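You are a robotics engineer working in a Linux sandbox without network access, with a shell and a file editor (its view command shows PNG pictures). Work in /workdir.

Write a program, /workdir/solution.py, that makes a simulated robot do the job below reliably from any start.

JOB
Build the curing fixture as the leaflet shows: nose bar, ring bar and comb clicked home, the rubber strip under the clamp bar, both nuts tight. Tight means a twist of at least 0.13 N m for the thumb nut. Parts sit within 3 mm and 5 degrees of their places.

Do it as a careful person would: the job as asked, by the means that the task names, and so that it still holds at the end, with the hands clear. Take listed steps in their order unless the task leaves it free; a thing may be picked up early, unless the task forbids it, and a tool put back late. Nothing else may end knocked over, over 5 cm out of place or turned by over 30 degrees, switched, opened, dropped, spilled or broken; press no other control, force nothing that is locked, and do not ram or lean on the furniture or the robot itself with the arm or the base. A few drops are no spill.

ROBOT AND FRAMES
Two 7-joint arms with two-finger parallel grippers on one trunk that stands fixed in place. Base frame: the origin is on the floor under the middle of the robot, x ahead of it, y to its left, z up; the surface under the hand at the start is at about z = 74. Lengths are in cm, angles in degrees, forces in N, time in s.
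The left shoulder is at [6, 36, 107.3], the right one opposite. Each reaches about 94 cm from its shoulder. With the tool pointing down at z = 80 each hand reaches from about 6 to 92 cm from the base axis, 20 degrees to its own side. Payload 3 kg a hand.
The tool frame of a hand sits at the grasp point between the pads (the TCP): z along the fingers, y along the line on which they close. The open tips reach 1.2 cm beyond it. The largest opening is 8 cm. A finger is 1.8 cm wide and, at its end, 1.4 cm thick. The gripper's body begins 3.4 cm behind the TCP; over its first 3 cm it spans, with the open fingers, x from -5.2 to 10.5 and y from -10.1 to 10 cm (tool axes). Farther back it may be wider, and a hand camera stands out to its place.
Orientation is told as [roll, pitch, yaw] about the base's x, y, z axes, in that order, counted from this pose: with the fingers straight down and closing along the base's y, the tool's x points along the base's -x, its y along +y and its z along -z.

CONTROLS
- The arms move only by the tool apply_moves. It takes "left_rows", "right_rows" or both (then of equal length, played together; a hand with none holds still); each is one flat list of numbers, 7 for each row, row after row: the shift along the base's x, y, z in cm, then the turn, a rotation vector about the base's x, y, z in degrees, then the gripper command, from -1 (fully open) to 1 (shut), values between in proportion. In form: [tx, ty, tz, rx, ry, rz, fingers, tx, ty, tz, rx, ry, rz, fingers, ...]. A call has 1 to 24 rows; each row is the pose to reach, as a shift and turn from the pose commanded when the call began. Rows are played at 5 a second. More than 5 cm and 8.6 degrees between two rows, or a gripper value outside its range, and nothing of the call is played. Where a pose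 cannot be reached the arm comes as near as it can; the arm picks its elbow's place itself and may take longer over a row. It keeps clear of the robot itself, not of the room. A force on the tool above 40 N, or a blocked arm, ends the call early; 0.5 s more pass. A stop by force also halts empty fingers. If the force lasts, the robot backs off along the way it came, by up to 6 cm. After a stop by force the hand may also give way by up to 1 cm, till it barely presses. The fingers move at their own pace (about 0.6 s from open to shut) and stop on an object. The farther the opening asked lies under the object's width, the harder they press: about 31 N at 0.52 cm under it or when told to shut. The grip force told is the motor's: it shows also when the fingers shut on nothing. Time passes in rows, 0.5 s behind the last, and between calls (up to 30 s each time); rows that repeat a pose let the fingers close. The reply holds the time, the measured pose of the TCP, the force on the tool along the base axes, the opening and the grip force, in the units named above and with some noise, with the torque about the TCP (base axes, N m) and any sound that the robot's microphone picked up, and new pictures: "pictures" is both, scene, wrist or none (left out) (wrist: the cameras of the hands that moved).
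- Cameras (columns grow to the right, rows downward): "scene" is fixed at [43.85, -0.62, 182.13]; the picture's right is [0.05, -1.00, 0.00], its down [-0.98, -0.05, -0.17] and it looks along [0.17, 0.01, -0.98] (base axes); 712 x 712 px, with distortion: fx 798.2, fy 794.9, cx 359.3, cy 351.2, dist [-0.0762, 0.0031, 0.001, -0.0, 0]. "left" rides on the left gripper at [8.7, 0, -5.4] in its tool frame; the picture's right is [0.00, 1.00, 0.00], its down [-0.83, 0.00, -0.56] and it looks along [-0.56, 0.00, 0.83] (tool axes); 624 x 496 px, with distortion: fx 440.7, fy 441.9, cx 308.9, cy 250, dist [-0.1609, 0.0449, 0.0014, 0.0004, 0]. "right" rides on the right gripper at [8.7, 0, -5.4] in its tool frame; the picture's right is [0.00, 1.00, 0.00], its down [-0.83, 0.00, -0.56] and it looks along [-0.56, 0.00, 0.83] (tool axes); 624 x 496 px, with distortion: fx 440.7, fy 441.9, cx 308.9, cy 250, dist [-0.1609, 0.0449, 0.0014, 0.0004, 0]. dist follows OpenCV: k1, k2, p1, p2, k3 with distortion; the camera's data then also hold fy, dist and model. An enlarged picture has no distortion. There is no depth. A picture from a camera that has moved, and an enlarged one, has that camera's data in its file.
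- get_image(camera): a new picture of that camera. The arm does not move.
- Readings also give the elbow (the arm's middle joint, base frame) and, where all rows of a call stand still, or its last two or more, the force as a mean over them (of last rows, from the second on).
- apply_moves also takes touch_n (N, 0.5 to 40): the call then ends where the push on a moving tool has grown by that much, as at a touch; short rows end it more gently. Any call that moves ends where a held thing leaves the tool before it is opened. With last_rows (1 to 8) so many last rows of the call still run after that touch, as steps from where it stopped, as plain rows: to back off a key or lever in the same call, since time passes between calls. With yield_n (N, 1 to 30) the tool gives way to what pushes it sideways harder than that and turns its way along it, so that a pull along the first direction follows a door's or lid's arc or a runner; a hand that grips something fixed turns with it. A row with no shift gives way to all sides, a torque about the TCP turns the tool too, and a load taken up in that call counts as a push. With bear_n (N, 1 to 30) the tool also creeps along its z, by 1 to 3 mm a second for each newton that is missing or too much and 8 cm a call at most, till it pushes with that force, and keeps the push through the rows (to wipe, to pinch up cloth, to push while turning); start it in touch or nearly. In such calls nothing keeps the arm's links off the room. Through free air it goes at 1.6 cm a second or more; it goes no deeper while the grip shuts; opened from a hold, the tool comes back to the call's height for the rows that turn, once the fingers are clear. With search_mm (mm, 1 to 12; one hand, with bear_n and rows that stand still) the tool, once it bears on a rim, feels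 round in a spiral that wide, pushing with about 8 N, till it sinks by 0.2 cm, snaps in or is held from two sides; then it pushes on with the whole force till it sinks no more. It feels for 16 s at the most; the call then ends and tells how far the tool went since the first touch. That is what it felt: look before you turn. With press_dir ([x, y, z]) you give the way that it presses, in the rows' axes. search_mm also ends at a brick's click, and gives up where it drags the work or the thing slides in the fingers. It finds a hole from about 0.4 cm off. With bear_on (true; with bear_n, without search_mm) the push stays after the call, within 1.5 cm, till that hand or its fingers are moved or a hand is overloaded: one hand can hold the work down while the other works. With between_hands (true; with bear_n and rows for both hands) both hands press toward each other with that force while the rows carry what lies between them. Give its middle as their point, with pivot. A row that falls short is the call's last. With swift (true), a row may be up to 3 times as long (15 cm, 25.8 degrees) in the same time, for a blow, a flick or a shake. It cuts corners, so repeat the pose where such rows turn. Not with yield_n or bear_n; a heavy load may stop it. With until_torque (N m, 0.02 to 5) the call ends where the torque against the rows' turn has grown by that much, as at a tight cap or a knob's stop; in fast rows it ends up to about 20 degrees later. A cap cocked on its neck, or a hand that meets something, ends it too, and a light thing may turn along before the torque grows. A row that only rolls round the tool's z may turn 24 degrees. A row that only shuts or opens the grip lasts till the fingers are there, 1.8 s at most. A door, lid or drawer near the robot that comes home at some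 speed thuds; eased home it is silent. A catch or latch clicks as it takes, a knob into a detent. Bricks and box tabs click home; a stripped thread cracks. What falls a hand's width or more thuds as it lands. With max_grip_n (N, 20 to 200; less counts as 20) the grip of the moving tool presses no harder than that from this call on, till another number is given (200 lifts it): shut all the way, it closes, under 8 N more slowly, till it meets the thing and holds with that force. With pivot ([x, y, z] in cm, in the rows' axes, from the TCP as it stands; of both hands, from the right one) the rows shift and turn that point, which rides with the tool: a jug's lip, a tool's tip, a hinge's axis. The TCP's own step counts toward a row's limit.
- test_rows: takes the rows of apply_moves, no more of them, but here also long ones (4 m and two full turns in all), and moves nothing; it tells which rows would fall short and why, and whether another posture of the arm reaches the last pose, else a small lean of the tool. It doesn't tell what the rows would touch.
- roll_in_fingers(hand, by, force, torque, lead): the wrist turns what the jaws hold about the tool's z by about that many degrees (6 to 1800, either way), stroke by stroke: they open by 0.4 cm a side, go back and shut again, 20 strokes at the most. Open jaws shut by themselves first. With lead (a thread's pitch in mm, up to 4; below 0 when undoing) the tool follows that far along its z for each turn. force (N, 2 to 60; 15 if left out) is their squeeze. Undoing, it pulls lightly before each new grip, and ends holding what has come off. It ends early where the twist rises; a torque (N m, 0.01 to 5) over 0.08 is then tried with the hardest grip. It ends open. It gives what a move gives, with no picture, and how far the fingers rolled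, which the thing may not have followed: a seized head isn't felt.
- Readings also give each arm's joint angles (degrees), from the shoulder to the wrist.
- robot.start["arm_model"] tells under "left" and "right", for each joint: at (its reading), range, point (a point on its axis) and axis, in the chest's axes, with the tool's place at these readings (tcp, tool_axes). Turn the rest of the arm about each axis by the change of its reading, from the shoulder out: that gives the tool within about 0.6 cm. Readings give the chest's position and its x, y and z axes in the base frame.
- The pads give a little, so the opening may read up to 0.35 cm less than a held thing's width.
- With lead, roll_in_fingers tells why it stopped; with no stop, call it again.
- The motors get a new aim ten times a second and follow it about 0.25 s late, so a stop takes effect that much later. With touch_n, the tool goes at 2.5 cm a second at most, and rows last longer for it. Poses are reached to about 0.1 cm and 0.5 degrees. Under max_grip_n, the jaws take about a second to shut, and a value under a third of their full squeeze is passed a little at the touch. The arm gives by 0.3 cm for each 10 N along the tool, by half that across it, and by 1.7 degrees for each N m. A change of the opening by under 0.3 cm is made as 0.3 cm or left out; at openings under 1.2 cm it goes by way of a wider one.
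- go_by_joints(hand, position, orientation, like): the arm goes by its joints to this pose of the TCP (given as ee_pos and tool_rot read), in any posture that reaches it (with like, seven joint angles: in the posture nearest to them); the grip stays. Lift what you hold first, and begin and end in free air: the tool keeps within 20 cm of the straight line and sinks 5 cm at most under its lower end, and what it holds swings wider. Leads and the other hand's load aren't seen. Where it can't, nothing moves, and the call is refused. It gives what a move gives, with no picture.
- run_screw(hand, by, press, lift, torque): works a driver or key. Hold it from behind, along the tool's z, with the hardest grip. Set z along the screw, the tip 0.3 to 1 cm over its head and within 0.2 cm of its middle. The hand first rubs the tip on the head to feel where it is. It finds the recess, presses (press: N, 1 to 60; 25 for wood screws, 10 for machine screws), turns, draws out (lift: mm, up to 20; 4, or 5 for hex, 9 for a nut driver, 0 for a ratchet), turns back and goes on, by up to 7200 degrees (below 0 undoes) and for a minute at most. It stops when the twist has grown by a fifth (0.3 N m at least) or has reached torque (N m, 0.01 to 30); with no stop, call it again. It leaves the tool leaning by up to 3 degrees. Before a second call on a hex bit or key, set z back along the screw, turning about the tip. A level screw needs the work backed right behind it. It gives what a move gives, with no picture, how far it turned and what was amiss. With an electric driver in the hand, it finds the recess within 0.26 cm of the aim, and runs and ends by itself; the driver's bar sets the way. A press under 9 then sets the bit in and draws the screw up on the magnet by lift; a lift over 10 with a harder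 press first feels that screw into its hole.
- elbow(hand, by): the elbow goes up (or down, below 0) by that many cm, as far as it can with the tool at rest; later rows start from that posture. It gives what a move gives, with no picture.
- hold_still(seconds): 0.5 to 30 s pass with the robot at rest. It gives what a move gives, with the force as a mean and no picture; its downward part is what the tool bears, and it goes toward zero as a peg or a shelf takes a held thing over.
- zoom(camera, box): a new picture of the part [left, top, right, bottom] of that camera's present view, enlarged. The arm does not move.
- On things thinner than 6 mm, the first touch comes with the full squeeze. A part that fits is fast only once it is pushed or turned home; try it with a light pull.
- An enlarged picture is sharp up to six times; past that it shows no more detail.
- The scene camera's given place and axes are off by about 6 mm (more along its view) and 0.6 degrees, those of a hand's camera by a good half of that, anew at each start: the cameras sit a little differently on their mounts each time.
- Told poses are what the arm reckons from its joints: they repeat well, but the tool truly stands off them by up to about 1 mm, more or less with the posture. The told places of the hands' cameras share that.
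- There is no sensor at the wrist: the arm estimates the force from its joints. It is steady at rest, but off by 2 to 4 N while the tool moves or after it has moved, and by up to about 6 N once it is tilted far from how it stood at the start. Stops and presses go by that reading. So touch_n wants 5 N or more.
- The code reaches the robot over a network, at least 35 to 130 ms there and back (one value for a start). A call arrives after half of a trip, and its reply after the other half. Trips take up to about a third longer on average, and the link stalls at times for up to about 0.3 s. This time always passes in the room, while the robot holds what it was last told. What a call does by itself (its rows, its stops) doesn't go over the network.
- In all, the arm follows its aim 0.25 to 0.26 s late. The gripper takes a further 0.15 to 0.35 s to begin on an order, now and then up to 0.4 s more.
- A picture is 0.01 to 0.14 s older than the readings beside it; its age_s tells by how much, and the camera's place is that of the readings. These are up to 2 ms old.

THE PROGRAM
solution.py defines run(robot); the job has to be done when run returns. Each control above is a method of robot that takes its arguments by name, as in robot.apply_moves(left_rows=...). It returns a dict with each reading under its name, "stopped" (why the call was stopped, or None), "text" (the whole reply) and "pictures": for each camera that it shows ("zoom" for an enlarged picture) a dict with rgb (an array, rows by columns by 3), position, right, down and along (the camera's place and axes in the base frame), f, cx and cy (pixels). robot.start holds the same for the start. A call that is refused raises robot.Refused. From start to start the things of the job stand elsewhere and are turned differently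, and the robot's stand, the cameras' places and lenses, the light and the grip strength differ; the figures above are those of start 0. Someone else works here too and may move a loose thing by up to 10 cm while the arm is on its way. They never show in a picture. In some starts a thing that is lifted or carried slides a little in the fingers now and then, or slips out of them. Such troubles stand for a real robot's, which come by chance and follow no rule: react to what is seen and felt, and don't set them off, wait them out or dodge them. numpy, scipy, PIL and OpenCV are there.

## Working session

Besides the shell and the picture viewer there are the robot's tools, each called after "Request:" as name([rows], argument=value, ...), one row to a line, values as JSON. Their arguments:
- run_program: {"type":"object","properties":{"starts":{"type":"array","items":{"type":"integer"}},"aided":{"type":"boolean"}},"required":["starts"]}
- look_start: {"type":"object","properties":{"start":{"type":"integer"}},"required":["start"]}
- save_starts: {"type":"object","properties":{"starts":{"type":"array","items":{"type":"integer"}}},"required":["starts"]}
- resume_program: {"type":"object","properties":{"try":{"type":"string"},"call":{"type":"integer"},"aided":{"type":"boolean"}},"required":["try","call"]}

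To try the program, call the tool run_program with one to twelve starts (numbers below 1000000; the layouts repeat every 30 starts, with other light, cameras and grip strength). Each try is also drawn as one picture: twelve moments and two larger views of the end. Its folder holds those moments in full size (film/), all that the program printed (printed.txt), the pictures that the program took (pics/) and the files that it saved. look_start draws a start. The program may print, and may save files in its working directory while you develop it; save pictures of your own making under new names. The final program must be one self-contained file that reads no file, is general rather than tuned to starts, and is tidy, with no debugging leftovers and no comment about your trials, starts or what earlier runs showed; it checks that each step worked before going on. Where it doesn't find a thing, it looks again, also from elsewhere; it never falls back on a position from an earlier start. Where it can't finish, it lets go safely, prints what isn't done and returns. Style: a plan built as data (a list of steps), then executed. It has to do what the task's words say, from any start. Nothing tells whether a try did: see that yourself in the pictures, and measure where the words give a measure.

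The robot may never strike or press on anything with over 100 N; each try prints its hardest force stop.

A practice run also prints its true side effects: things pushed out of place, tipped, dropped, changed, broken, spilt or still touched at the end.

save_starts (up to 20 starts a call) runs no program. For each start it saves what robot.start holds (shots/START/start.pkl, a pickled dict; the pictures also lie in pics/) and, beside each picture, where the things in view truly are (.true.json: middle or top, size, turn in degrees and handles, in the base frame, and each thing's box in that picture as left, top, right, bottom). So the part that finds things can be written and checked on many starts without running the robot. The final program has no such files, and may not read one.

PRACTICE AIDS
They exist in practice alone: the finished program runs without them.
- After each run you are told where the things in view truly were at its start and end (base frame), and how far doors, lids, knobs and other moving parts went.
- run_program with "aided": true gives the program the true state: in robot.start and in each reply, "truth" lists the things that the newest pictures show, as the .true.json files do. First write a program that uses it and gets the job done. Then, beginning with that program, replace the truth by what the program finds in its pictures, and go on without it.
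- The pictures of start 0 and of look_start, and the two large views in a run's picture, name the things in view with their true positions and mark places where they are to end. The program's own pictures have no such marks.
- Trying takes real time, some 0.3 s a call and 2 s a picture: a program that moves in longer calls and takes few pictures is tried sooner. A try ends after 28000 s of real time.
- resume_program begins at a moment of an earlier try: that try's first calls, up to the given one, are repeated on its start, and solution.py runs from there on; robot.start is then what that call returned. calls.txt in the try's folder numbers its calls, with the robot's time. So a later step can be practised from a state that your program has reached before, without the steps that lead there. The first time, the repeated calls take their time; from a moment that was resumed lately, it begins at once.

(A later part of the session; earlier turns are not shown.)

```bash
cd /workdir; cat src/g_handle.py
```

```text
# ---------------------------------------------------------------- handling loose things

WORK_SITE = np.array([49.0, 0.0])   # where both hands work at ease
LOOK_HEIGHT = 8.5                   # of the hand over its grip, for a close look
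LEANS = (0, 15, -15, -28, -40)      # of the tool, toward its camera
FINGER_ROOM = 1.4                   # by which the fingers open wider than a thing
PUSH_GAP = 0.55                     # between the fingers and a thing, before a push


def grip_pose(thing, yaw=0, lean=0):
    """The tool's pose in the frame of the thing that it takes."""
    height = (0.25 if thing.roll or thing.fallen else thing.kind.grip_height) - thing.size[2] / 2
    return shift(0, POCKET_Y * (thing.kind is PLATE), height) @ turn(z=yaw) @ leaning(lean)


def grips(thing):
    """The ways to take a thing, each (cost, pose of the tool).

    A nut on its rim is taken with a steep lean, so that leaning the other way stands it up.
    """
    yaws = range(0, 360, 20) if thing.round else (90, 270) if thing.on_rim else (0, 180)
    places = (0,) if thing.kind in (NUT, PLATE) else (0, -1.5, 1.5, -2.8, 2.8, -3.6, 3.6)
    depth = thing.size[2] / 2 - carry(grip_pose(thing), (0, 0, TIPS))[2]
    raises = (0,) if thing.kind is PLATE else np.arange(0, depth - 0.27, 0.25)
    for yaw, along, lean, higher in itertools.product(yaws, places, LEANS, raises):
        cost = 10 - abs(lean + 13) / 3 if thing.on_rim else 10 * bool(along or lean) + abs(along) + abs(lean) / 6
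        spot = thing.pose @ shift(along)
        yield cost + 8 * higher, level(spot, spot[2, 3] + higher) @ grip_pose(thing, yaw, lean)


def pushes(thing, side, along):
    """The ways to set the shut fingers behind a thing, to push it toward this side of its own; each (cost, tool)."""
    depth = thing.size[0] if thing.round else np.abs(turn(z=side)[:3, 0]) @ thing.size
    back = thing.pose @ shift(along) @ turn(z=side) @ shift(x=-depth / 2, z=-0.5 if thing.kind is PLATE else -0.25)
    back, hand_points = level(back, max(back[2, 3], BENCH + 0.2)), outline(0.0)
    for yaw, lean in itertools.product(range(0, 360, 15), (*LEANS, 25)):
        tool = turn(z=yaw) @ leaning(lean)
        points = carry(tool, hand_points)
        standoff = PUSH_GAP + points[points[:, 2] < 1.5, 0].max()
        yield abs(wrap(yaw, 90)) / 12 + abs(lean) / 8, back @ shift(x=-standoff) @ tool


def shoved(thing, along, way):
    """Where a thing ends that is pushed this way; pushed off its middle, it swings about a point on the other side."""
    if not along:
        return shift(*way) @ thing.pose
    pivot = thing.pose @ shift(-thing.size[0] ** 2 / 12 / along)
    x, y, _ = carry(inverse(pivot), carry(thing.pose, (along, 0, 0)) + way)
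    return pivot @ turn(z=np.degrees(np.arctan(y / x))) @ inverse(pivot) @ thing.pose


def strain(hand, tool):
    return abs(swivel(hand, tool)) / 60 + max(0, stretch(hand, tool) - 55) / 5 + max(0, 15 - wrist_bend(hand, tool)) / 8


@dataclass
class Push:
    thing: Thing
    way: np.ndarray
    end: np.ndarray     # the pose that the thing should have afterwards
    hand: str
    tool: np.ndarray


def free(heights, points, tool, needed=0.1):
    """Whether the hand can come down to this pose."""
    return all(headroom(heights, points, tool @ shift(z=-back)) > needed for back in (0, 3, LOOK_HEIGHT))


def fit_across(view, load, pose, reaches):
    """The pose of a held thing, corrected at its height only."""
    return fit_pose([view], load.shape, pose, [0.5, 0.1, 0, 0, 0, not load.round], reaches=reaches)


def fit_freely(view, load, pose):
    return fit_pose([view], load.shape, pose, [0.3, 0.03, 0.3, 0.5, 2, 0.3 * (not load.round)], reaches=(0.08, 0.05, 0.05))


def held_squarely(load):
    return load.sure and abs(load.pose[0, 3]) < 0.7 and load.pose[2, 2] < -0.9985


class Handler(Workplace):
    """Picks things up, turns them over and puts them down."""

    def __init__(self, robot):
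        super().__init__(robot)
        self.site = shift(*WORK_SITE)   # where the plate is to stand
        self.failed = []                # poses of the tool at which a grip or a push came to nothing

    def holder(self):
        return next((hand for hand in HANDS if self.arms.load[hand]), None)

    def effort(self, hand, tool):
        """What speaks against a pose of the tool: the arm's strain, and earlier failures there."""
        return strain(hand, tool) + 6 * sum(np.abs(tool - pose).max() < 0.3 for pose in self.failed)

    def cheapest(self, options, fits, hands=HANDS):
        """Of the options, each (cost, tool), the cheapest that fits and is within reach, as (hand, tool)."""
        ranked = [(cost + self.effort(hand, tool), hand, tool)
                  for cost, tool in options if fits(tool) for hand in hands if comfortable(hand, tool)]
        return min(ranked, key=lambda option: option[0])[1:] if ranked else None

    def choose_grip(self, thing, others):
        """The hand, the tool's pose and the opening to take a thing with; a tight fit only where no other will do."""
        surroundings = self.bench.surroundings()
        for margin, opening in ((0.45, thing.width + FINGER_ROOM), (0.1, thing.width + 0.8)):
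            heights, points = stacked(surroundings, others, margin), np.vstack([outline(opening), outline(thing.width)])
            if choice := self.cheapest(grips(thing), lambda tool: free(heights, points, tool)):
                return *choice, opening
        return None

    def approach(self, thing, hand, tool, opening):
        """Has a close look at the thing and goes down to the tool's pose beside it; gives that in the thing's frame."""
        arms = self.arms
        if thing.round and not thing.fallen:
            thing.pose = shift(*thing.pose[:3, 3]) @ turn(z=heading(tool @ DOWN))
        grip = inverse(thing.pose) @ tool
        arms.asked[hand] = 8.0
        self.travel(hand, tool @ shift(z=-LOOK_HEIGHT))
        if not thing.fallen:
            view = arms.look(hand, corners(thing.pose, thing.size / 2 + 1.6))
            self.sight(view, thing, 1.2)
            rivals = [Thing(COMB, thing.pose, roll) for roll in COMB.rolls if thing.kind is COMB and roll != thing.roll]
            rival = identify(view, [replace(rival, pose=level(rival.pose, rival.resting_height)) for rival in rivals])
            if rival and rival.score > thing.score:
                self.bench.note(rival)
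                raise Trouble("the comb lies otherwise than it seemed from afar")
        thing.sure = False
        arms.asked[hand] = opening
        arms.move(hand, thing.pose @ grip @ shift(z=-3), step=1.5)
        arms.descend(hand, thing.pose @ grip)
        arms.settle(hand, thing.pose @ grip)
        return grip

    def pick(self, *things):
        """Lifts the first of the things that the fingers get at, or else makes room at the first."""
        for thing in things:
            if choice := self.choose_grip(thing, self.bench.others(thing)):
                hand, tool, _ = choice
                self.failed.append(tool)
                self.take(hand, thing, self.approach(thing, *choice))
                self.failed.pop()
                self.bench.remove(thing)
                return self.arms.rise(hand, 2.5)
        self.make_room(things[0])

    def take(self, hand, thing, grip):
        """Shuts the fingers, which centre the thing, and notes how it sits between them."""
        arms = self.arms
        if thing.fallen:
            arms.grip(hand, max(thing.size[1:]), under=1.4)
        else:
            arms.grip(hand, thing.width)
        tool = arms.pose(hand)
        pose = at_height(tool @ inverse(grip), thing.pose[2, 3])
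        load = arms.load[hand] = Thing(thing.kind, inverse(tool) @ pose, thing.roll, mounted=thing.mounted, sure=False)
        if thing.fallen or thing.on_rim:
            return
        view = arms.look(hand)
        pose = fit_across(view, load, pose, (0.25, 0.15, 0.08, 0.05))
        seen = fit_freely(view, load, pose)
        load.pose, load.in_view = inverse(tool) @ pose, (inverse(view.pose) @ pose, inverse(view.pose) @ seen)
        load.sure = support([view], load.shape, seen) > GOOD_FIT
        if load.kind.striped and load.roll % 180 == 0:
            load.roll = 0 if shows_stripes(view, load.size, seen) else 180

    def sight_load(self, hand, view):
        """Corrects the pose of the load from a view; raises where it has slid too far in the fingers."""
        load, tool = self.arms.load[hand], self.arms.pose(hand)
        pose, first_seen = (view.pose @ pose for pose in load.in_view)
        sunk = search_pose([view], load.shape, first_seen @ shift(z=-0.4), grid(z=(0.4, 0.03)), 0.03)
        fits = [fit_freely(view, load, start) for start in (first_seen, sunk)]
        stayed, slid = (support([view], load.shape, fit) for fit in fits)
        seen = fits[int(slid > stayed + 0.05)]
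        if np.any(np.abs(offset(first_seen, seen)[::2]) > (0.1, 0.15, 1.5)):
            pose = seen @ inverse(first_seen) @ pose
        load.pose = inverse(tool) @ fit_across(view, load, pose, (0.08, 0.05))
        load.sure = max(stayed, slid) > GOOD_FIT
        if not held_squarely(load):
            raise Trouble(f"the {load.kind.name} has slid in the fingers")

    def free_spot(self, hand, keep_free):
        """A pose of the tool that sets its load down flat in the open, where either hand can take it again."""
        arms = self.arms
        load = arms.load[hand]
        room, from_tall = (field[::8, ::8] for field in self.bench.room(self.bench.things()))
        spots = GROUND[::8, ::8, :2]
        from_plate = np.linalg.norm(spots - keep_free, axis=2)
        cost = (np.linalg.norm(spots - arms.aim[hand][:2, 3], axis=2) / 10 + np.linalg.norm(spots - WORK_SITE, axis=2) / 5
                + 2 * np.maximum(0, 18 - from_plate) + np.maximum(0, 16 - from_tall) + 3 * np.maximum(0, 7 - room))
        cost[(room < load.size[0] / 2 + 0.8) | (from_plate < 15)] = np.inf
        upright = load.pose @ turn(x=90 * load.on_rim)
        lean = max(range(-44, 19), key=lambda lean: abs((leaning(lean) @ upright)[2, 2]))
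        heights, points = self.bench.heights(), outline(arms.opening(hand) + FINGER_ROOM, load)
        lowest = carry(leaning(lean), points)[:, 2].min()
        best = [index for index in zip(*np.unravel_index(np.argsort(cost, axis=None)[:40], cost.shape)) if cost[index] < np.inf]
        options = [(cost[index], shift(*spots[index], BENCH - lowest) @ turn(z=yaw) @ leaning(lean))
                   for index in best for yaw in range(0, 360, 30)]
        choice = self.cheapest(options, lambda tool: free(heights, points, tool, -0.05), [hand])
        if not choice:
            raise Trouble(f"there is no free spot for the {load.kind.name}")
        return choice[1]

    def put_down(self, hand, tool):
        """Lowers the load toward this pose of the tool till it touches the bench, and lets go."""
        arms = self.arms
        self.travel(hand, shift(z=2.5) @ tool)
        arms.move(hand, shift(z=-0.15) @ tool, step=0.3, touch_n=8)
        thing = arms.release(hand, FINGER_ROOM)
        thing.pose, thing.sure = level(thing.pose, thing.resting_height), thing.sure and thing.pose[2, 2] > 0.99
        self.bench.note(thing)
        arms.rise(hand, 4)

    def put_aside(self, hand, keep_free=None):
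        keep_free = self.plate().pose[:2, 3] if keep_free is None else keep_free
        self.put_down(hand, self.free_spot(hand, keep_free))

    def open_pushes(self, pushed):
        """The pushes on a thing that run into nothing, best first."""
        bench, points = self.bench, outline(0.0)
        around = stacked(bench.surroundings(), bench.others(pushed), 0.3)
        heights = stacked(around, [pushed], 0.3)
        foot = BENCH + 2 if pushed.kind is PLATE else corners(pushed.pose, pushed.size / 2)[:, 2].min()
        blocked = bench.unsafe() | (around > foot + 0.3)
        places = [(side, 0) for side in range(0, 360, 30 if pushed.round else 90)]
        if pushed.kind not in (NUT, PLATE):
            places += itertools.product((90, 270), (-2.8, 2.8))
        options = []
        for side, along in places:
            starts = [start for start in pushes(pushed, side, along) if free(heights, points, start[1])]
            slants, lengths = (0,) if pushed.round or along else (0, -25, 25), (2, 3.5) if along else (3, 6, 10)
            for slant, length in itertools.product(slants, lengths):
                way = length * turn(z=heading(pushed.pose @ turn(z=side)) + slant)[:3, 0]
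                cost = (3 * (side % 180 == 0 and not pushed.round) + abs(slant) / 10 + abs(length - 6) / 2
                        + apart(shoved(pushed, along, way), shift(*WORK_SITE)) / 4)
                options.append((cost, along, way, starts))
        for _, along, way, starts in sorted(options, key=lambda option: option[0]):
            path = [way * share for share in np.linspace(0, 1.1, 8)]
            overlaps = [np.sum(blocked & footprint(shoved(pushed, along, step), pushed.size / 2)) for step in path]
            if max(overlaps) < overlaps[0] + 5 and (choice := self.cheapest(
                    starts, lambda tool: all(headroom(around, points, shift(*step) @ tool) > 0.1 for step in path))):
                yield Push(pushed, way, shoved(pushed, along, way), *choice)

    def choose_push(self, thing):
        """A push on the thing or a neighbour after which it can be gripped, or else one that brings it nearer."""
        near = sorted(self.bench.things(), key=lambda each: apart(each.pose, thing.pose))
        site, nearer = shift(*WORK_SITE), []
        for pushed in (each for each in near if apart(each.pose, thing.pose) < 14):
            for push in self.open_pushes(pushed):
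                moved = replace(pushed, pose=push.end)
                others = [moved if each is pushed else each for each in self.bench.others(thing)]
                if self.choose_grip(moved if pushed is thing else thing, others):
                    return push
                if pushed.kind is not PLATE and apart(push.end, site) < apart(pushed.pose, site) - 0.3:
                    nearer.append(push)
        if not nearer:
            raise Trouble(f"the fingers do not get at the {thing.kind.name}")
        return nearer[0]

    def make_room(self, thing):
        """Pushes a thing that cannot be gripped where it lies, or its neighbour, into the open with the finger tips."""
        arms = self.arms
        try:
            push = self.choose_push(thing)
            hand, gap = push.hand, PUSH_GAP * unit(push.way)
            self.failed.append(push.tool)
            self.approach(push.thing, hand, push.tool, 0.0)
            arms.move(hand, shift(*push.way + gap) @ arms.aim[hand], step=0.5, touch_n=12)
            push.thing.pose = push.end
            arms.move(hand, shift(*-gap) @ arms.aim[hand])
            arms.rise(hand, 5)
        finally:
            thing.sure = False

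    def searches(self, kind):
        """When all looking has failed, the plate is pushed aside: the part may have slid under it."""
        yield from super().searches(kind)
        if kind is not PLATE:
            place = self.plate().pose[:2, 3]
            yield self.make_room, [Thing(kind, shift(*place, BENCH + kind.size[2] / 2), fallen=True)]
            yield self.look_over, place
            yield self.trace, (kind, *place)

    def roll_over(self, hand):
        """Turns the load a quarter about its length: the other hand takes its end, rolls, and gives it back."""
        arms, helper, side = self.arms, other(hand), SIDE[hand]
        load = arms.load[hand]
        self.travel(hand, shift(47, self.plate().pose[1, 3] + 20 * side, 92.5) @ turn(z=-90 * side) @ DOWN)
        self.sight_load(hand, arms.look(hand))
        middle = carry(arms.pose(hand), load.pose[:3, 3])
        end = shift(*middle) @ shift(y=-side * (load.size[0] / 2 - 0.4)) @ turn(x=90 * side) @ DOWN
        arms.asked[helper] = load.size[2] + 1.9
        elbow_in = shift(56, -26 * side, 92) @ DOWN     # by way of this pose the helper's elbow does not swing out
        self.travel(helper, elbow_in, alone=False)
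        self.travel(helper, end @ shift(z=-8), alone=False)
        try:
            arms.move(helper, end @ shift(z=-3))
            arms.descend(helper, end)
            arms.settle(helper, end)
            arms.grip(helper, load.size[2])
            part = arms.release(hand, 2.3)
            quarter = 90 if part.roll < 0 else -90
            rolled = end @ turn(z=quarter * np.sign(part.pose[:3, 0] @ end[:3, 2]))
            part.roll = int(wrap(part.roll + quarter))
            arms.load[helper] = Thing(part.kind, inverse(rolled) @ part.pose, part.roll, sure=False)
            arms.move(helper, rolled)
            view = arms.look(hand)
            hiding = finger_solids(arms.pose(helper), arms.opening(helper))
            part.pose = fit_pose([view], part.shape, part.pose, [0.2, 0.2, 0.2, 1, 1, 1], hiding)
            part.pose = level(part.pose, part.pose[2, 3])
            grip = grip_pose(part, 0 if part.pose[:3, 0] @ arms.aim[hand][:3, 0] < 0 else 180)
            arms.settle(hand, part.pose @ grip)
            self.take(hand, part, grip)
            arms.load[helper] = None
        finally:
            if not arms.load[helper]:
                arms.set_fingers(helper, 3.5)
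            arms.move(helper, arms.aim[helper] @ shift(z=-9), end @ shift(z=-9))
            self.travel(helper, elbow_in, alone=False)

    def fetch(self, kind):
        """Ends with one hand holding a part of this kind upright by its middle, and tells which."""
        for _ in range(12):
            hand = self.holder()
            load = hand and self.arms.load[hand]
            if not load:
                self.pick(*self.locate(kind))
            elif load.kind is not kind or not held_squarely(load):
                self.put_aside(hand)
            elif load.roll:
                self.roll_over(hand)
            else:
                return hand
        raise Trouble(f"the {kind.name} cannot be got into a good grip")

    def choose_site(self):
        """Where the plate should stand, and the parts that lie in its way there."""
        plate, parts = self.bench.plate, self.bench.parts
        room, from_tall = self.bench.room([])
        spots = GROUND[..., :2]
        farther = np.max([np.linalg.norm(spots - shoulder(hand)[:2], axis=2) for hand in HANDS], axis=0)
        outside = np.maximum(0, np.abs(spots - (51, 0)) - (5, 9)).sum(2) + np.maximum(0, farther - 62)
        cost = (np.linalg.norm(spots - WORK_SITE, axis=2) / 4 + 5 * outside
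                + 3 * np.maximum(0, 19 - from_tall) + 10 * np.maximum(0, 9.5 - room))
        body = np.ones(np.int32(plate.size[:2] / CELL) | 1, np.uint8)
        gaps = [distance_to(cv2.dilate(footprint(part.pose, part.size / 2).astype(np.uint8), body) > 0) for part in parts]
        for gap in gaps:
            cost += 6 * (gap < 3) + np.maximum(0, 7 - gap) / 3
        best = np.unravel_index(cost.argmin(), cost.shape)
        site = shift(*spots[best], plate.resting_height)
        return site, [part for part, gap in zip(parts, gaps) if gap[best] < 3]

    def place_plate(self):
        """Stands the plate square before the robot, where both hands get at it from all sides."""
        for _ in range(16):
            hand = self.holder()
            load = hand and self.arms.load[hand]
            if not load:
                for kind in KINDS:
                    self.locate(kind)
                plate = self.plate()
                self.site, in_the_way = self.choose_site()
                if apart(plate.pose, self.site) < 3 and abs(wrap(heading(plate.pose), 180)) < 20:
                    return
                self.pick(*in_the_way or [plate])
            elif load.kind is PLATE:
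                tools = [self.site @ turn(z=yaw) @ inverse(load.pose) for yaw in (0, 180)]
                self.put_down(hand, min(tools, key=lambda tool: strain(hand, tool)))
            else:
                self.put_aside(hand, self.site[:2, 3])
        raise Trouble("the plate cannot be brought to a free place")
```

```bash
cd /workdir; cat src/h_job.py; cat w/dev.py w/chaos.py w/resume_t.py w/ed.py w/lib.py w/plan_mc.py
```

```text
# ---------------------------------------------------------------- the job

CLICK_FORCE = 33.0      # the most that a part is pressed with
TIGHT_TORQUE = 0.22     # well over what the job asks, and under what the fingers can pass on
HOLD_FORCE = 12.0       # with which the plate is held down
ATTEMPTS = 12


class Job(Handler):
    """The steps of the leaflet."""

    def over_seat(self, seat, foot, grip, hands=HANDS):
        """The hand, and the tool's pose on the plate, for a part at this height over its seat."""
        plate = self.plate()
        if seat.kind is NUT:
            toward_middle = np.degrees(np.arctan2(seat.y, seat.x))
            yaws = [toward_middle + swing for swing in (0, -30, 30, -60, 60, -90, 90)]
        else:
            yaws = [0, 180]
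        options = [(k / 4 * (seat.kind is NUT), hand, plate.pose @ seat.pose(foot) @ turn(z=yaw) @ grip)
                   for hand in hands for k, yaw in enumerate(yaws)]
        _, hand, tool = min(options, key=lambda option: option[0] + strain(*option[1:]))
        return hand, inverse(plate.pose) @ tool

    def mount(self, seat):
        """Lays a part at its seat, as often as it takes till it is seen to sit there."""
        bench = self.bench
        for _ in range(6):
            if seat in bench.mounted:
                return
            place = self.plate().pose @ seat.pose(seat.laid)
            near = [part for part in bench.of_kind(seat.kind) if apart(part.pose, place) < 4 and not part.fallen]
            if near and not self.holder() and self.sits(seat):
                bench.remove(near[0])
                bench.mounted.append(seat)
            else:
                self.lay(seat)
        if seat not in bench.mounted:
            raise Trouble(f"the {seat.kind.name} does not sit at its place")

    def doubt(self, seat, why):
        """Counts a part as loose again: the next attempt looks at a nut anew, and lays any other part anew."""
        stuck = seat.kind is not NUT
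        self.bench.mounted.remove(seat)
        self.bench.note(Thing(seat.kind, self.plate().pose @ seat.pose(seat.laid), sure=stuck, fallen=stuck))
        raise Trouble(f"the {seat.kind.name} {why}")

    def lay(self, seat):
        """Lays a part onto its pins or studs, or into its pocket."""
        arms = self.arms
        hand = self.fetch(seat.kind)
        load = arms.load[hand]
        _, tool = self.over_seat(seat, seat.laid, inverse(load.pose), [hand])
        part, mouth = tool @ load.pose, seat.mouth - seat.laid
        self.travel(hand, self.plate().pose @ shift(z=mouth + 0.9) @ tool)
        for _ in range(2):
            view = arms.look(hand)
            self.sight_load(hand, view)
            goal = self.sight_plate(hand, view) @ part @ inverse(load.pose)
            arms.settle(hand, shift(z=mouth + 0.25) @ goal)
        self.lower(hand, goal, mouth)
        arms.rise(hand, 0.025 * max(0, arms.push(hand)) + seat.drop)
        self.bench.note(replace(arms.release(hand, 0.38), sure=False))
        arms.rise(hand, 3)

    def lower(self, hand, goal, mouth):
        """Lets the load sink to the goal under a light push, feeling for the way in if it sits on the rim."""
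        arms, searched = self.arms, False
        for _ in range(6):
            before = arms.pose(hand)[2, 3] - goal[2, 3]
            arms.play(hand, [arms.aim[hand]] * int(5 + 4 * before), bear_n=10)
            left = arms.pose(hand)[2, 3] - goal[2, 3]
            if left > min(0.25, mouth / 2) and before - left < 0.1 and not searched:
                arms.play(hand, [arms.aim[hand]] * 3, bear_n=10, search_mm=3)
                left, searched = arms.pose(hand)[2, 3] - goal[2, 3], True
            if left < min(0.25, mouth / 2):
                return
        arms.load[hand].sure = False
        raise Trouble(f"the {arms.load[hand].kind.name} does not go in")

    def sight_seat(self, hand, seat):
        """Looks at a seat; gives the plate's pose and the height of its part's foot, or None if none sits there."""
        view, shape = self.arms.look(hand), seat.kind.shape
        plate = self.sight_plate(hand, view)
        expected = plate @ seat.pose((seat.foot + seat.laid) / 2)
        if seat.kind is NUT:
            start, spread = search_pose([view], shape, expected, grid(z=(0.4, 0.04)), 0.05), [0.01, 0.01, 0.3, 0.1, 0.1, 0]
        else:
            start, spread = expected, [0.1, 0.1, 0.1, 0.5, 1, 1]
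        seen = fit_pose([view], shape, start, spread, reaches=(0.12, 0.08, 0.05))
        miss, foot = offset(expected, seen), (inverse(plate) @ seen)[2, 3] - seat.kind.size[2] / 2
        in_place = np.abs(miss[:2]).max() < 0.25 and seat.foot - 0.2 < foot < seat.laid + 0.2 and np.abs(miss[3:]).max() < 3
        return plate, foot if in_place and support([view], shape, seen) > 0.65 else None

    def sits(self, seat):
        """Whether a part is seen to sit at its seat, from above or else from aside."""
        lower_hand = min(HANDS, key=lambda hand: apart(self.arms.aim[hand], self.plate().pose))
        for swing in (0, 40):
            hand, tool = self.over_seat(seat, seat.laid, shift(z=6) @ turn(z=swing) @ DOWN, [lower_hand])
            self.arms.asked[hand] = 8.0
            self.travel(hand, self.plate().pose @ tool)
            if self.sight_seat(hand, seat)[1] is not None:
                return True
        return False

    def click(self, seat):
        """Presses this part home, and the earlier ones again where a catch was heard to let go."""
        self.mount(seat)
        due = CLICK_SEATS[:CLICK_SEATS.index(seat) + 1]
        for each in due[min(self.arms.latched, len(due) - 1):] + due:
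            if self.arms.latched < len(due):
                self.press(each)
        if self.arms.latched < len(due):
            self.doubt(seat, "has not clicked")

    def press(self, seat):
        """Presses on a part with the shut fingers till it is heard to snap in."""
        arms = self.arms
        hand, tool = self.over_seat(seat, seat.foot, shift(z=seat.kind.size[2] / 2) @ leaning(0))
        self.travel(hand, self.plate().pose @ shift(z=4) @ tool)
        top = self.sight_plate(hand, arms.look(hand)) @ tool
        arms.asked[hand] = 0.0
        arms.bear_down(hand, top, CLICK_FORCE)
        arms.rise(hand, 4)

    def run_down(self, seat):
        """Spins a nut down its stud till it nearly bears on the clamp bar."""
        arms = self.arms
        self.mount(seat)
        for _ in range(6):
            hand, tool = self.over_seat(seat, seat.foot, grip_pose(Thing(NUT, np.eye(4))))
            arms.asked[hand] = 8.0
            self.travel(hand, self.plate().pose @ shift(z=4) @ tool)
            plate, foot = self.sight_seat(hand, seat)
            if foot is None:
                self.doubt(seat, "is not on its stud")
            if foot < seat.foot + 0.04:
                return
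            tool = plate @ shift(z=foot - seat.foot) @ tool
            arms.asked[hand] = NUT.size[1] + 0.9
            arms.move(hand, shift(z=2) @ tool, step=0.7)
            arms.descend(hand, tool)
            arms.settle(hand, tool)
            turns = min((foot - seat.foot) / THREAD_PITCH, 5)
            reply = arms.spin(hand, by=360 * turns, force=15, torque=0.1, lead=10 * THREAD_PITCH)
            if foot - reply["fingers rolled"] / 360 * THREAD_PITCH < seat.foot + (0.1 if reply["stopped"] else 0.02):
                return
        raise Trouble("the thumb nut does not run down")

    def stance(self, seat):
        """The hand to twist a nut with, its pose on the plate, and that of the other hand on the nose bar."""
        plate, nut, options = self.plate().pose, seat.pose(seat.foot), []
        for x, lean in itertools.product((-3, 0, 3), (30, 22)):
            rest = shift(x, NOSE_SEAT.y, NOSE_SEAT.foot + NOSE_BAR.size[2])
            yaw = np.degrees(np.arctan2(*(rest - nut)[1::-1, 3]))
            hand = "left" if (plate @ (nut - rest))[1, 3] > 0 else "right"
            grip, press = nut @ grip_pose(Thing(NUT, np.eye(4)), yaw), rest @ turn(z=yaw + 180) @ leaning(lean)
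            cost = (30 - lean) / 4 - (plate @ rest)[0, 3] / 3 + self.effort(other(hand), plate @ press)
            options.append((cost, hand, grip, press))
        return min(options, key=lambda option: option[0])[1:]

    def tighten(self, seat):
        """One hand holds the plate down by the nose bar while the other twists the nut."""
        arms, plate = self.arms, self.plate()
        hand, grip, press = self.stance(seat)
        helper = other(hand)
        self.failed.append(plate.pose @ press)
        arms.asked[hand], arms.asked[helper] = 8.0, 0.0
        self.travel(hand, plate.pose @ shift(z=4) @ grip)
        self.travel(helper, plate.pose @ shift(z=4) @ press, alone=False)
        try:
            arms.bear_down(helper, self.sight_plate(hand, arms.look(hand)) @ press, 0.6 * HOLD_FORCE)
            arms.play(helper, [arms.aim[helper]] * 5, bear_n=HOLD_FORCE, bear_on=True, press_dir=[0, 0, -1])
            pose = self.sight_plate(hand, arms.look(hand))
            arms.asked[hand] = NUT.size[1] + 0.9
            arms.move(hand, pose @ shift(z=2) @ grip, step=0.7)
            arms.descend(hand, pose @ grip)
            self.twist(hand, pose @ grip @ turn(z=-20))
            self.failed.pop()
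        finally:
            arms.set_fingers(hand, NUT.size[1] + 0.9)
            arms.rise(hand, 5)
            arms.rise(helper, 5)
            self.park(helper)

    def twist(self, hand, start):
        """Stroke by stroke, till the nut has twice been felt to withstand the full twist at rest."""
        arms, slack, withstood = self.arms, [], 0
        for _ in range(24):
            arms.settle(hand, start)
            slack.append(arms.torque(hand))
            if arms.push(other(hand)) < HOLD_FORCE / 2:
                raise Trouble("the plate is not held down")
            arms.grip(hand, NUT.size[1])
            if arms.play(hand, [start @ turn(z=angle) for angle in range(2, 42, 2)], until_torque=TIGHT_TORQUE)["stopped"]:
                for _ in range(4):
                    arms.play(hand, [arms.aim[hand] @ turn(z=1.5)] * 3)
                    if arms.torque(hand) - np.mean(slack) > TIGHT_TORQUE:
                        withstood += 1
                        break
            if withstood == 2:
                return
            arms.set_fingers(hand, NUT.size[1] + 0.9)
        raise Trouble("the thumb nut does not get tight")

    def clear_hands(self):
        for hand in HANDS:
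            self.park(hand)

    def recover(self):
        """Lets go of what is not meant to be held, lifts the hands and doubts the plate's place."""
        arms = self.arms
        while arms.dropped:
            lost = arms.dropped.pop()
            self.bench.note(replace(lost, pose=level(lost.pose, lost.resting_height), sure=False))
        for hand in HANDS:
            if not arms.load[hand] and arms.asked[hand] < arms.opening(hand) - 0.3:
                arms.set_fingers(hand, arms.opening(hand) + 0.6)
            arms.aim[hand] = arms.pose(hand)
            if arms.aim[hand][2, 3] < BENCH + 10:
                arms.rise(hand, 5)
        for hand in sorted(HANDS, key=lambda hand: arms.aim[hand][2, 2], reverse=True):
            self.park(hand)
        if self.bench.plate:
            self.bench.plate.sure = False

    def carry_out(self, action, arguments):
        """Tries a step till it has worked; gives the last trouble if it has not."""
        trouble = None
        for _ in range(ATTEMPTS):
            try:
                if trouble:
                    self.recover()
                action(self, *arguments)
                return None
            except (Trouble, self.arms.robot.Refused) as error:
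                trouble = error
                print(f"  {trouble}")
        return trouble

    def leave_safely(self):
        self.recover()
        while hand := self.holder():
            self.put_down(hand, self.free_spot(hand, self.site[:2, 3]))
        self.clear_hands()


PLAN = [
    ("find the plate and the parts", Job.survey),
    ("stand the plate where both hands reach it", Job.place_plate),
    ("check the left camera against the plate", Job.calibrate, "left"),
    ("check the right camera against the plate", Job.calibrate, "right"),
    ("lay the nose bar on its pins", Job.mount, NOSE_SEAT),
    ("click the nose bar home", Job.click, NOSE_SEAT),
    ("lay the ring bar on its pins", Job.mount, RING_SEAT),
    ("click the ring bar home", Job.click, RING_SEAT),
    ("stand the comb in its pocket", Job.mount, COMB_SEAT),
    ("click the comb home", Job.click, COMB_SEAT),
    ("lay the rubber strip over the studs", Job.mount, STRIP_SEAT),
    ("lay the clamp bar on the strip", Job.mount, CLAMP_SEAT),
    ("set the first nut on its stud", Job.mount, NUT_SEATS[0]),
    ("run the first nut down", Job.run_down, NUT_SEATS[0]),
    ("set the second nut on its stud", Job.mount, NUT_SEATS[1]),
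    ("run the second nut down", Job.run_down, NUT_SEATS[1]),
    ("tighten the first nut", Job.tighten, NUT_SEATS[0]),
    ("tighten the second nut", Job.tighten, NUT_SEATS[1]),
    ("try the first nut again", Job.tighten, NUT_SEATS[0]),
    ("make sure that all catches still hold", Job.click, COMB_SEAT),
    ("take the hands clear", Job.clear_hands),
]


def run(robot):
    job = Job(robot)
    for number, (name, action, *arguments) in enumerate(PLAN):
        print(name)
        trouble = job.carry_out(action, arguments)
        if trouble:
            job.carry_out(Job.leave_safely, ())
            print(f"Stopped: {trouble}. Not done: " + "; ".join(step[0] for step in PLAN[number:]))
            return
    print("The fixture is built.")

# ---- development only
import pickle, time as _time, traceback
np.set_printoptions(precision=2, suppress=True, linewidth=190)
def six(p): return np.r_[p[:3,3],rotation_vector(p)]
def xyh(p): return f"({p[0,3]:.2f},{p[1,3]:.2f},{p[2,3]:.2f} h{heading(p):.1f})"
def overlay(v,items,scale=1.0,within=0.045):
    im=cv2.resize(v.rgb,None,fx=scale,fy=scale,interpolation=cv2.INTER_CUBIC)
    for s,pose,bl in items:
        m=match_edges(v,s,pose,within,bl)
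        if m:
            u=v.project(carry(pose,m.points)); ok=m.found&(np.abs(m.misses(pose))<np.maximum(within,1/m.scale))
            for a,o in zip(u,ok): cv2.circle(im,tuple(int(round(((k+.5)*scale-.5)*16)) for k in a),14,(0,255,255) if o else (255,0,0),-1,cv2.LINE_AA,4)
    return im
_odd={}; _n=[0]; _J=[None]; _calls=[0]
def save(tag,v,items):
    _n[0]+=1; cv2.imwrite(f'o{_n[0]:03d}_{tag}.jpg',overlay(v,items)[...,::-1]); return f'o{_n[0]:03d}'
_log=open('log.txt','w'); _print=print
def log(*a): _print(f"  [{_J[0].arms.reading['time']:.0f}s #{_calls[0]}]",*a,file=_log,flush=True)
def print(*a):
    _print(*a,file=_log,flush=True)
    if str(a[0]).startswith((' ','Stopped','The fix')): _print(f"[{_J[0].arms.reading['time']:.0f}s #{_calls[0]}]",*a)
def wrapm(cls,name,after=None,before=None):
    f=getattr(cls,name)
    def g(self,*a,**k):
        c=before(self,*a,**k) if before else None
        r=None
        try:
            r=f(self,*a,**k); return r
        finally:
            if after: after(self,r,c,*a,**k)
    g.__name__=name; setattr(cls,name,g)
def _init(self,r,c,robot): _J[0]=self
wrapm(Workplace,'__init__',_init)
def _call(self,r,c,control,**k):
    _calls[0]+=1
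    if r and 'leant' in r['text']: print(' LEANT',[l for l in r['text'].split('\n') if 'leant' in l])
    if r and 'left_elbow' in r:
        for h in HANDS:
            q=r[h+'_joint angles']
            if (abs(r[h+'_elbow'][1])>42 or max(abs(q[0]),abs(q[2]))>75 or abs(q[4])>140) and _odd.get(h)!=round(q[0]/5): _odd[h]=round(q[0]/5); log('POSTURE',h,q,r[h+'_elbow'],r[h+'_ee_pos'])
    if control=='go_by_joints': log('UNWOUND',k['hand'],r and r[k['hand']+'_joint angles'])
    if r and 'until_torque' not in k and (r.get('stopped') or r.get('heard') or 'bear_n' in k or control=='roll_in_fingers'):
        h=k.get('hand') or ('left' if 'left_rows' in k else 'right')
        log(control,h,{a:b for a,b in k.items() if not a.endswith('rows')},'pos',r.get(h+'_ee_pos'),'F',r.get(h+'_force'),'w',r.get(h+'_width'),r.get('fingers rolled') or '',r.get('heard') or '',(r.get('stopped') or '')[:90])
wrapm(Arms,'call',_call)
_sc=[None]; _stripe=shows_stripes; _ff=fit_freely
def fit_freely(view,load,pose):
    r=_ff(view,load,pose); _sc[0]=round(float(_stripe(view,load.size,r)),3); return r
def _sight(self,r,c,view,thing,span,blockers=()):
    log('sight',thing.kind.name,thing.roll,f'{thing.score:.2f}',xyh(thing.pose),'moved',offset(c,thing.pose)[[0,1,5]],save(thing.kind.name.split()[0],view,[(thing.shape,thing.pose,blockers)]))
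wrapm(Workplace,'sight',_sight,lambda s,view,thing,*a:thing.pose.copy())
def _note(self,r,c,thing): log('note',thing.kind.name,thing.roll,f'{thing.score:.2f}',xyh(thing.pose),thing.sure)
wrapm(Bench,'note',_note)
def _take(self,r,c,hand,thing,grip):
    l=self.arms.load[hand]
    if l: log('take',hand,l.kind.name,'w',self.arms.opening(hand),'pose',six(DOWN@l.pose),'seen-pose',l.in_view and offset(*l.in_view),l.sure,_sups[-1:],'roll',l.roll,'stripes',_sc[0])
wrapm(Handler,'take',_take)
def _sl(self,r,c,hand,view):
    l=self.arms.load[hand]; p=self.arms.pose(hand)@l.pose
    log('load',l.kind.name,l.sure,_sups[-2:],'corr',offset(c,l.pose),save('load',view,[(l.shape,p,())]))
wrapm(Handler,'sight_load',_sl,lambda s,hand,view:s.arms.load[hand].pose.copy())
wrapm(Workplace,'calibrate',lambda s,r,c,hand:log('mount',hand,six(s.arms.mount[hand]),xyh(s.bench.plate.pose)))
wrapm(Handler,'approach',None,lambda s,thing,hand,tool,op:log('approach',thing.kind.name,'FALLEN'*thing.fallen,hand,six(inverse(thing.pose)@tool@DOWN),'open',round(op,2),round(swivel(hand,tool)),round(stretch(hand,tool),1)))
wrapm(Handler,'choose_push',lambda s,r,c,thing:print(' push',thing.kind.name,r and (r.thing.kind.name,r.way[:2],r.hand,xyh(r.thing.pose),xyh(r.end))))
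wrapm(Workplace,'look_over',None,lambda s,x,y:log('look_over',round(x),round(y)))
_fv=fit_votes; _last=[None]
def fit_votes(*a):
    _last[0]=_fv(*a); return _last[0]
def _tr(self,r,c,views,kind,x,y):
    t=_last[0]; ims=[]
    for v in views:
        im=v.rgb.copy(); u=v.project(corners(t.pose,t.size/2))
        for i,j in itertools.combinations(range(8),2):
            if i^j in(1,2,4): cv2.line(im,tuple(np.int32(u[i])),tuple(np.int32(u[j])),(255,255,0),1,cv2.LINE_AA)
        m=np.int32(np.clip(u.mean(0),200,v.size-200)); ims.append(cv2.resize(im[max(0,m[1]-200):m[1]+200,max(0,m[0]-200):m[0]+200],(400,400)))
    _n[0]+=1; cv2.imwrite(f't{_n[0]:03d}.jpg',np.hstack(ims)[...,::-1])
    pickle.dump(dict(views=[dict(v.__dict__,_smooth={}) for v in views],kind=kind.name,x=x,y=y,bench=c),open(f't{_n[0]:03d}.pkl','wb'))
    print(' trace',kind.name,f'{t.score:.2f}',t.roll,xyh(t.pose),'tilt',t.pose[2,:2],f't{_n[0]:03d}')
SEATS=[*CLICK_SEATS,STRIP_SEAT,CLAMP_SEAT,*NUT_SEATS]
def _pack(b): return dict(seen=np.packbits(b.seen),bare=np.packbits(b.bare),own=b.own_tint,things=[(t.kind.name,t.pose,t.roll,t.sure) for t in b.things()],mounted=[SEATS.index(s) for s in b.mounted])
wrapm(Bench,'trace',_tr,lambda s,*a:_pack(s))
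wrapm(Handler,'choose_site',lambda s,r,c:r and log('site',xyh(r[0]),[p.kind.name for p in r[1]]))
wrapm(Handler,'put_down',None,lambda s,hand,tool:log('put_down',hand,s.arms.load[hand].kind.name,xyh(tool)))
wrapm(Job,'lower',lambda s,r,c,hand,goal,mouth:log('lowered to',offset(goal,s.arms.pose(hand))),lambda s,hand,goal,mouth:log('lower',hand,xyh(goal),'mouth',round(mouth,2)))
wrapm(Arms,'play',lambda s,r,c,hand,poses,**k:'until_torque' in k and log('stroke',round(difference(poses[0],s.pose(hand))[1]+2,1),bool(r and r['stopped']),s.opening(hand)))
wrapm(Arms,'torque',lambda s,r,c,hand:log('torque',r,'held' if s.asked[hand]==0 else '',s.push(other(hand))))
wrapm(Arms,'bear_down',lambda s,r,c,hand,top,force:log('bear_down',hand,force,s.push(hand),offset(top,s.pose(hand))[:3],s.reading[hand+'_joint angles'],round(wrist_bend(hand,top))))
_sup=support; _sups=[]
def support(*a,**k):
    r=_sup(*a,**k); _sups.append(round(float(r),2)); return r
wrapm(Job,'sight_seat',lambda s,r,c,hand,seat:log('seat',seat.kind.name,'foot',r and r[1] and round(r[1],3),_sups[-1:]))
def _dump(self,r,c,action,arguments):
    a=self.arms
    pickle.dump(dict(_pack(self.bench),mount=a.mount,asked=a.asked,latched=a.latched,calls=_calls[0],aim=a.aim,site=self.site,pics={h:dict(a.robot.start['pictures'][h],rgb=np.zeros((496,624,1),bool)) for h in HANDS}),open(f'state{_calls[0]:04d}.pkl','wb'))
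    log('step ended',r or '')
wrapm(Job,'carry_out',_dump)
PLAN=[(n,getattr(Job,a.__name__),*r) for n,a,*r in PLAN]

# ---- development only: lets loads fall on purpose
_rng=[None]; _drops={}; _travel=Workplace.travel
def _chaos(self,hand,goal,alone=True):
    a=self.arms; l=a.load[hand]
    if _rng[0] is None: _rng[0]=np.random.default_rng(int(a.robot.start['left_ee_pos'][0]*100)+SEED)
    R=_rng[0]
    if l and l.kind is not PLATE and self.bench.plate and apart(goal,self.bench.plate.pose)<9 and goal[2,3]<86 and _drops.get(l.kind,0)<l.kind.count and R.random()<CHANCE:
        _drops[l.kind]=_drops.get(l.kind,0)+1
        poses=self.route(hand,goal); back=R.choice([0,0,1,2,4,6])*R.uniform(.7,1.3)
        way=unit((poses[0]-goal)[:3,3]*[1,1,0])
        g=goal if back==0 else shift(*way*back)@poses[-1]
        _travel(self,hand,g,alone); print(' CHAOS drops',l.kind.name,'back',round(back,1),xyh(inverse(self.bench.plate.pose)@g))
        a.load[hand]=None; a.set_fingers(hand,a.opening(hand)+0.6); a.load[hand]=l; a.set_fingers(hand,0)
    _travel(self,hand,goal,alone)
Workplace.travel=_chaos
SEED,CHANCE=0,1.0

# ---- development only: resume
_J0=Job.__init__
def _resume(self,robot):
    _J0(self,robot); d=pickle.load(open(STATE,'rb')); b,a=self.bench,self.arms; n=MAP_SIZE[0]*MAP_SIZE[1]
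    b.seen=np.unpackbits(d['seen'])[:n].reshape(MAP_SIZE).astype(bool); b.bare=np.unpackbits(d['bare'])[:n].reshape(MAP_SIZE).astype(bool); b.own_tint=d['own']
    b.mounted+=[SEATS[k] for k in d['mounted']]; K={k.name:k for k in KINDS}
    for name,pose,roll,sure in d['things']:
        t=Thing(K[name],pose,roll,sure=sure,mounted=b.mounted if name=='plate' else [])
        if name=='plate': b.plate=t
        else: b.parts.append(t)
    a.mount,a.asked,a.latched,a.aim,self.site=d['mount'],d['asked'],d['latched'],d['aim'],d['site']; _calls[0]=d['calls']
    robot.start['pictures']=d['pics']
Job.__init__=_resume
def sub(f,a,b,n=1):
    s=open(f).read(); assert s.count(a)>=1,(f,a); assert n!=1 or s.count(a)==1,(f,a,s.count(a)); open(f,'w').write(s.replace(a,b))
def cut(f,a,b,new):
    s=open(f).read(); i=s.index(a); j=s.index(b,i) if b else len(s); open(f,'w').write(s[:i]+new+s[j:])
import sys,pickle,json,glob,os,time; sys.path.insert(0,'/workdir/w')
_src=''.join(open(f).read() for f in sorted(glob.glob('/workdir/src/*.py')))
exec(compile(_src,'src','exec'))
np.set_printoptions(precision=2,suppress=True,linewidth=170)
from mont import mont
KN={'fixture plate':PLATE,'rubber strip':STRIP,'clamp bar':CLAMP_BAR,'slotted nose bar':NOSE_BAR,'brass ring bar':RING_BAR,'cord comb':COMB,'thumb nut':NUT}
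def layout(n):
    T=[]
    for f in sorted(glob.glob(f'/workdir/shots/{n}/pics/*.true.json')):
        for t in json.load(open(f))['things']:
            if not any(u['name']==t['name'] and u['centre']==t['centre'] for u in T): T.append(t)
    return T
def load_pic(f):
    d=json.load(open(f[:-4]+'.json')); d['rgb']=cv2.imread(f)[...,::-1].copy(); return d

def load_bench(f):
    d=pickle.load(open(f,'rb')) if isinstance(f,str) else f; b=Bench(); n=MAP_SIZE[0]*MAP_SIZE[1]
    b.seen=np.unpackbits(d['seen'])[:n].reshape(MAP_SIZE).astype(bool); b.bare=np.unpackbits(d['bare'])[:n].reshape(MAP_SIZE).astype(bool); b.own_tint=d['own']
    K={k.name:k for k in KINDS}
    b.mounted+=[[*CLICK_SEATS,STRIP_SEAT,CLAMP_SEAT,*NUT_SEATS][k] for k in d.get('mounted',[])]
    for name,pose,roll,sure in d['things']:
        t=Thing(K[name],pose,roll,sure=sure,mounted=b.mounted if name=='plate' else [])
        if name=='plate': b.plate=t
        else: b.parts.append(t)
    return b,d
def draw_bench(b,marks=()):
    h=b.heights()-BENCH; im=np.zeros(MAP_SIZE+(3,),np.uint8); im[b.seen]=(90,90,90); im[b.bare]=(60,130,60)
    im[h>.1]=(im[h>.1]*.5+np.c_[np.clip(h[h>.1]*20+60,0,127),np.clip(h[h>.1]*4,0,127),h[h>.1]*0]).astype(np.uint8)
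    for p in marks: im[footprint(p,PLATE.size/np.float64(2))&~footprint(p,np.array(PLATE.size)/2-.4)]=255
    return im[::-1,::-1].copy()
def overlay(v,items,scale=1.0,within=0.045):
    im=cv2.resize(v.rgb,None,fx=scale,fy=scale,interpolation=cv2.INTER_CUBIC)
    for s,pose,bl in items:
        m=match_edges(v,s,pose,within,bl)
        if m:
            u=v.project(carry(pose,m.points)); ok=m.found&(np.abs(m.misses(pose))<np.maximum(within,1.4/m.scale))
            for a,o in zip(u,ok): cv2.circle(im,tuple(int(round(((k+.5)*scale-.5)*16)) for k in a),20,(0,255,255) if o else (255,0,0),-1,cv2.LINE_AA,4)
    return im
def pic_of(run,call):
    d=f'/workdir/runs/{run}/'; takers=[l for l in open(d+'calls.txt') if 'get_image' in l or 'zoom' in l]
    fs=[f for f in sorted(glob.glob(d+'pics/*.png')) if not f.split('/')[-1].startswith('000')]
    return fs[max(i for i,l in enumerate(takers) if int(l.split()[0])<=call)]
from lib import *
# usage: plan_mc.py SEED JITTER RUNPREFIX...   follows predicted pushes till each thing can be gripped
R=np.random.default_rng(int(sys.argv[1])); jit=float(sys.argv[2])
for r in sys.argv[3:]:
    for d in sorted(glob.glob(f'/workdir/runs/{r}*')):
        fs=sorted(glob.glob(d+'/state*.pkl'))
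        if not fs: continue
        b,_=load_bench(fs[0]); J=Handler.__new__(Handler); J.bench=b; J.failed=[]
        if not b.plate: continue
        t=time.time(); out=[]
        S=b.surroundings(); b.surroundings=lambda S=S:S
        for p in b.parts:
            for _ in range(30):
                q=shift(*R.uniform(-jit,jit,2))@p.pose@turn(z=R.normal(0,2*jit)); m=footprint(q,p.size/2)
                if not (m&((stacked(S,b.others(p),.3)>BENCH+(3 if jit<2 else .1))|b.unsafe())).any() and (jit<2 or min(np.linalg.norm(q[:2,3]-shoulder(h)[:2]) for h in HANDS)<81): p.pose=q; break
        site,way=J.choose_site()
        for th in way+[b.plate]+sorted([p for p in b.parts if p not in way],key=lambda p:KINDS.index(p.kind)):
            for k in range(6):
                if J.choose_grip(th,b.others(th)): break
                try: p=J.choose_push(th)
                except Trouble: out.append(f'{th.kind.name}:NONE!!! {th.pose[:2,3]} h{heading(th.pose):.0f}'); break
                out.append(f'{th.kind.name}:{p.thing.kind.name if p.thing is not th else ""}{p.way[:2].round(0)}t{wrap(heading(p.end)-heading(p.thing.pose)):.0f}'); p.thing.pose=p.end; J.failed.append(p.tool)
            else: out.append('LOOP!!!')
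            if th is b.plate: th.pose=site
            else: b.parts.remove(th)
        print(d.split('/')[-1],'site',site[:2,3],out,f'{time.time()-t:.0f}s',flush=True)
```

```bash
cd /workdir; cat src_v2_backup/*.py > solution.py; python3 -m py_compile solution.py && wc -l solution.py; diff src/g_handle.py src_v2_backup/g_handle.py; diff src/h_job.py src_v2_backup/h_job.py
```

```text
1945 solution.py
172c172
<         sunk = search_pose([view], load.shape, first_seen @ shift(z=-0.4), grid(z=(0.4, 0.03)), 0.03)
---
>         sunk = search_pose(view, load.shape, first_seen @ shift(z=-0.4), grid(z=(0.4, 0.03)), 0.03)
87c87
<             start, spread = search_pose([view], shape, expected, grid(z=(0.4, 0.04)), 0.05), [0.01, 0.01, 0.3, 0.1, 0.1, 0]
---
>             start, spread = search_pose(view, shape, expected, grid(z=(0.4, 0.04)), 0.05), [0.01, 0.01, 0.3, 0.1, 0.1, 0]
```

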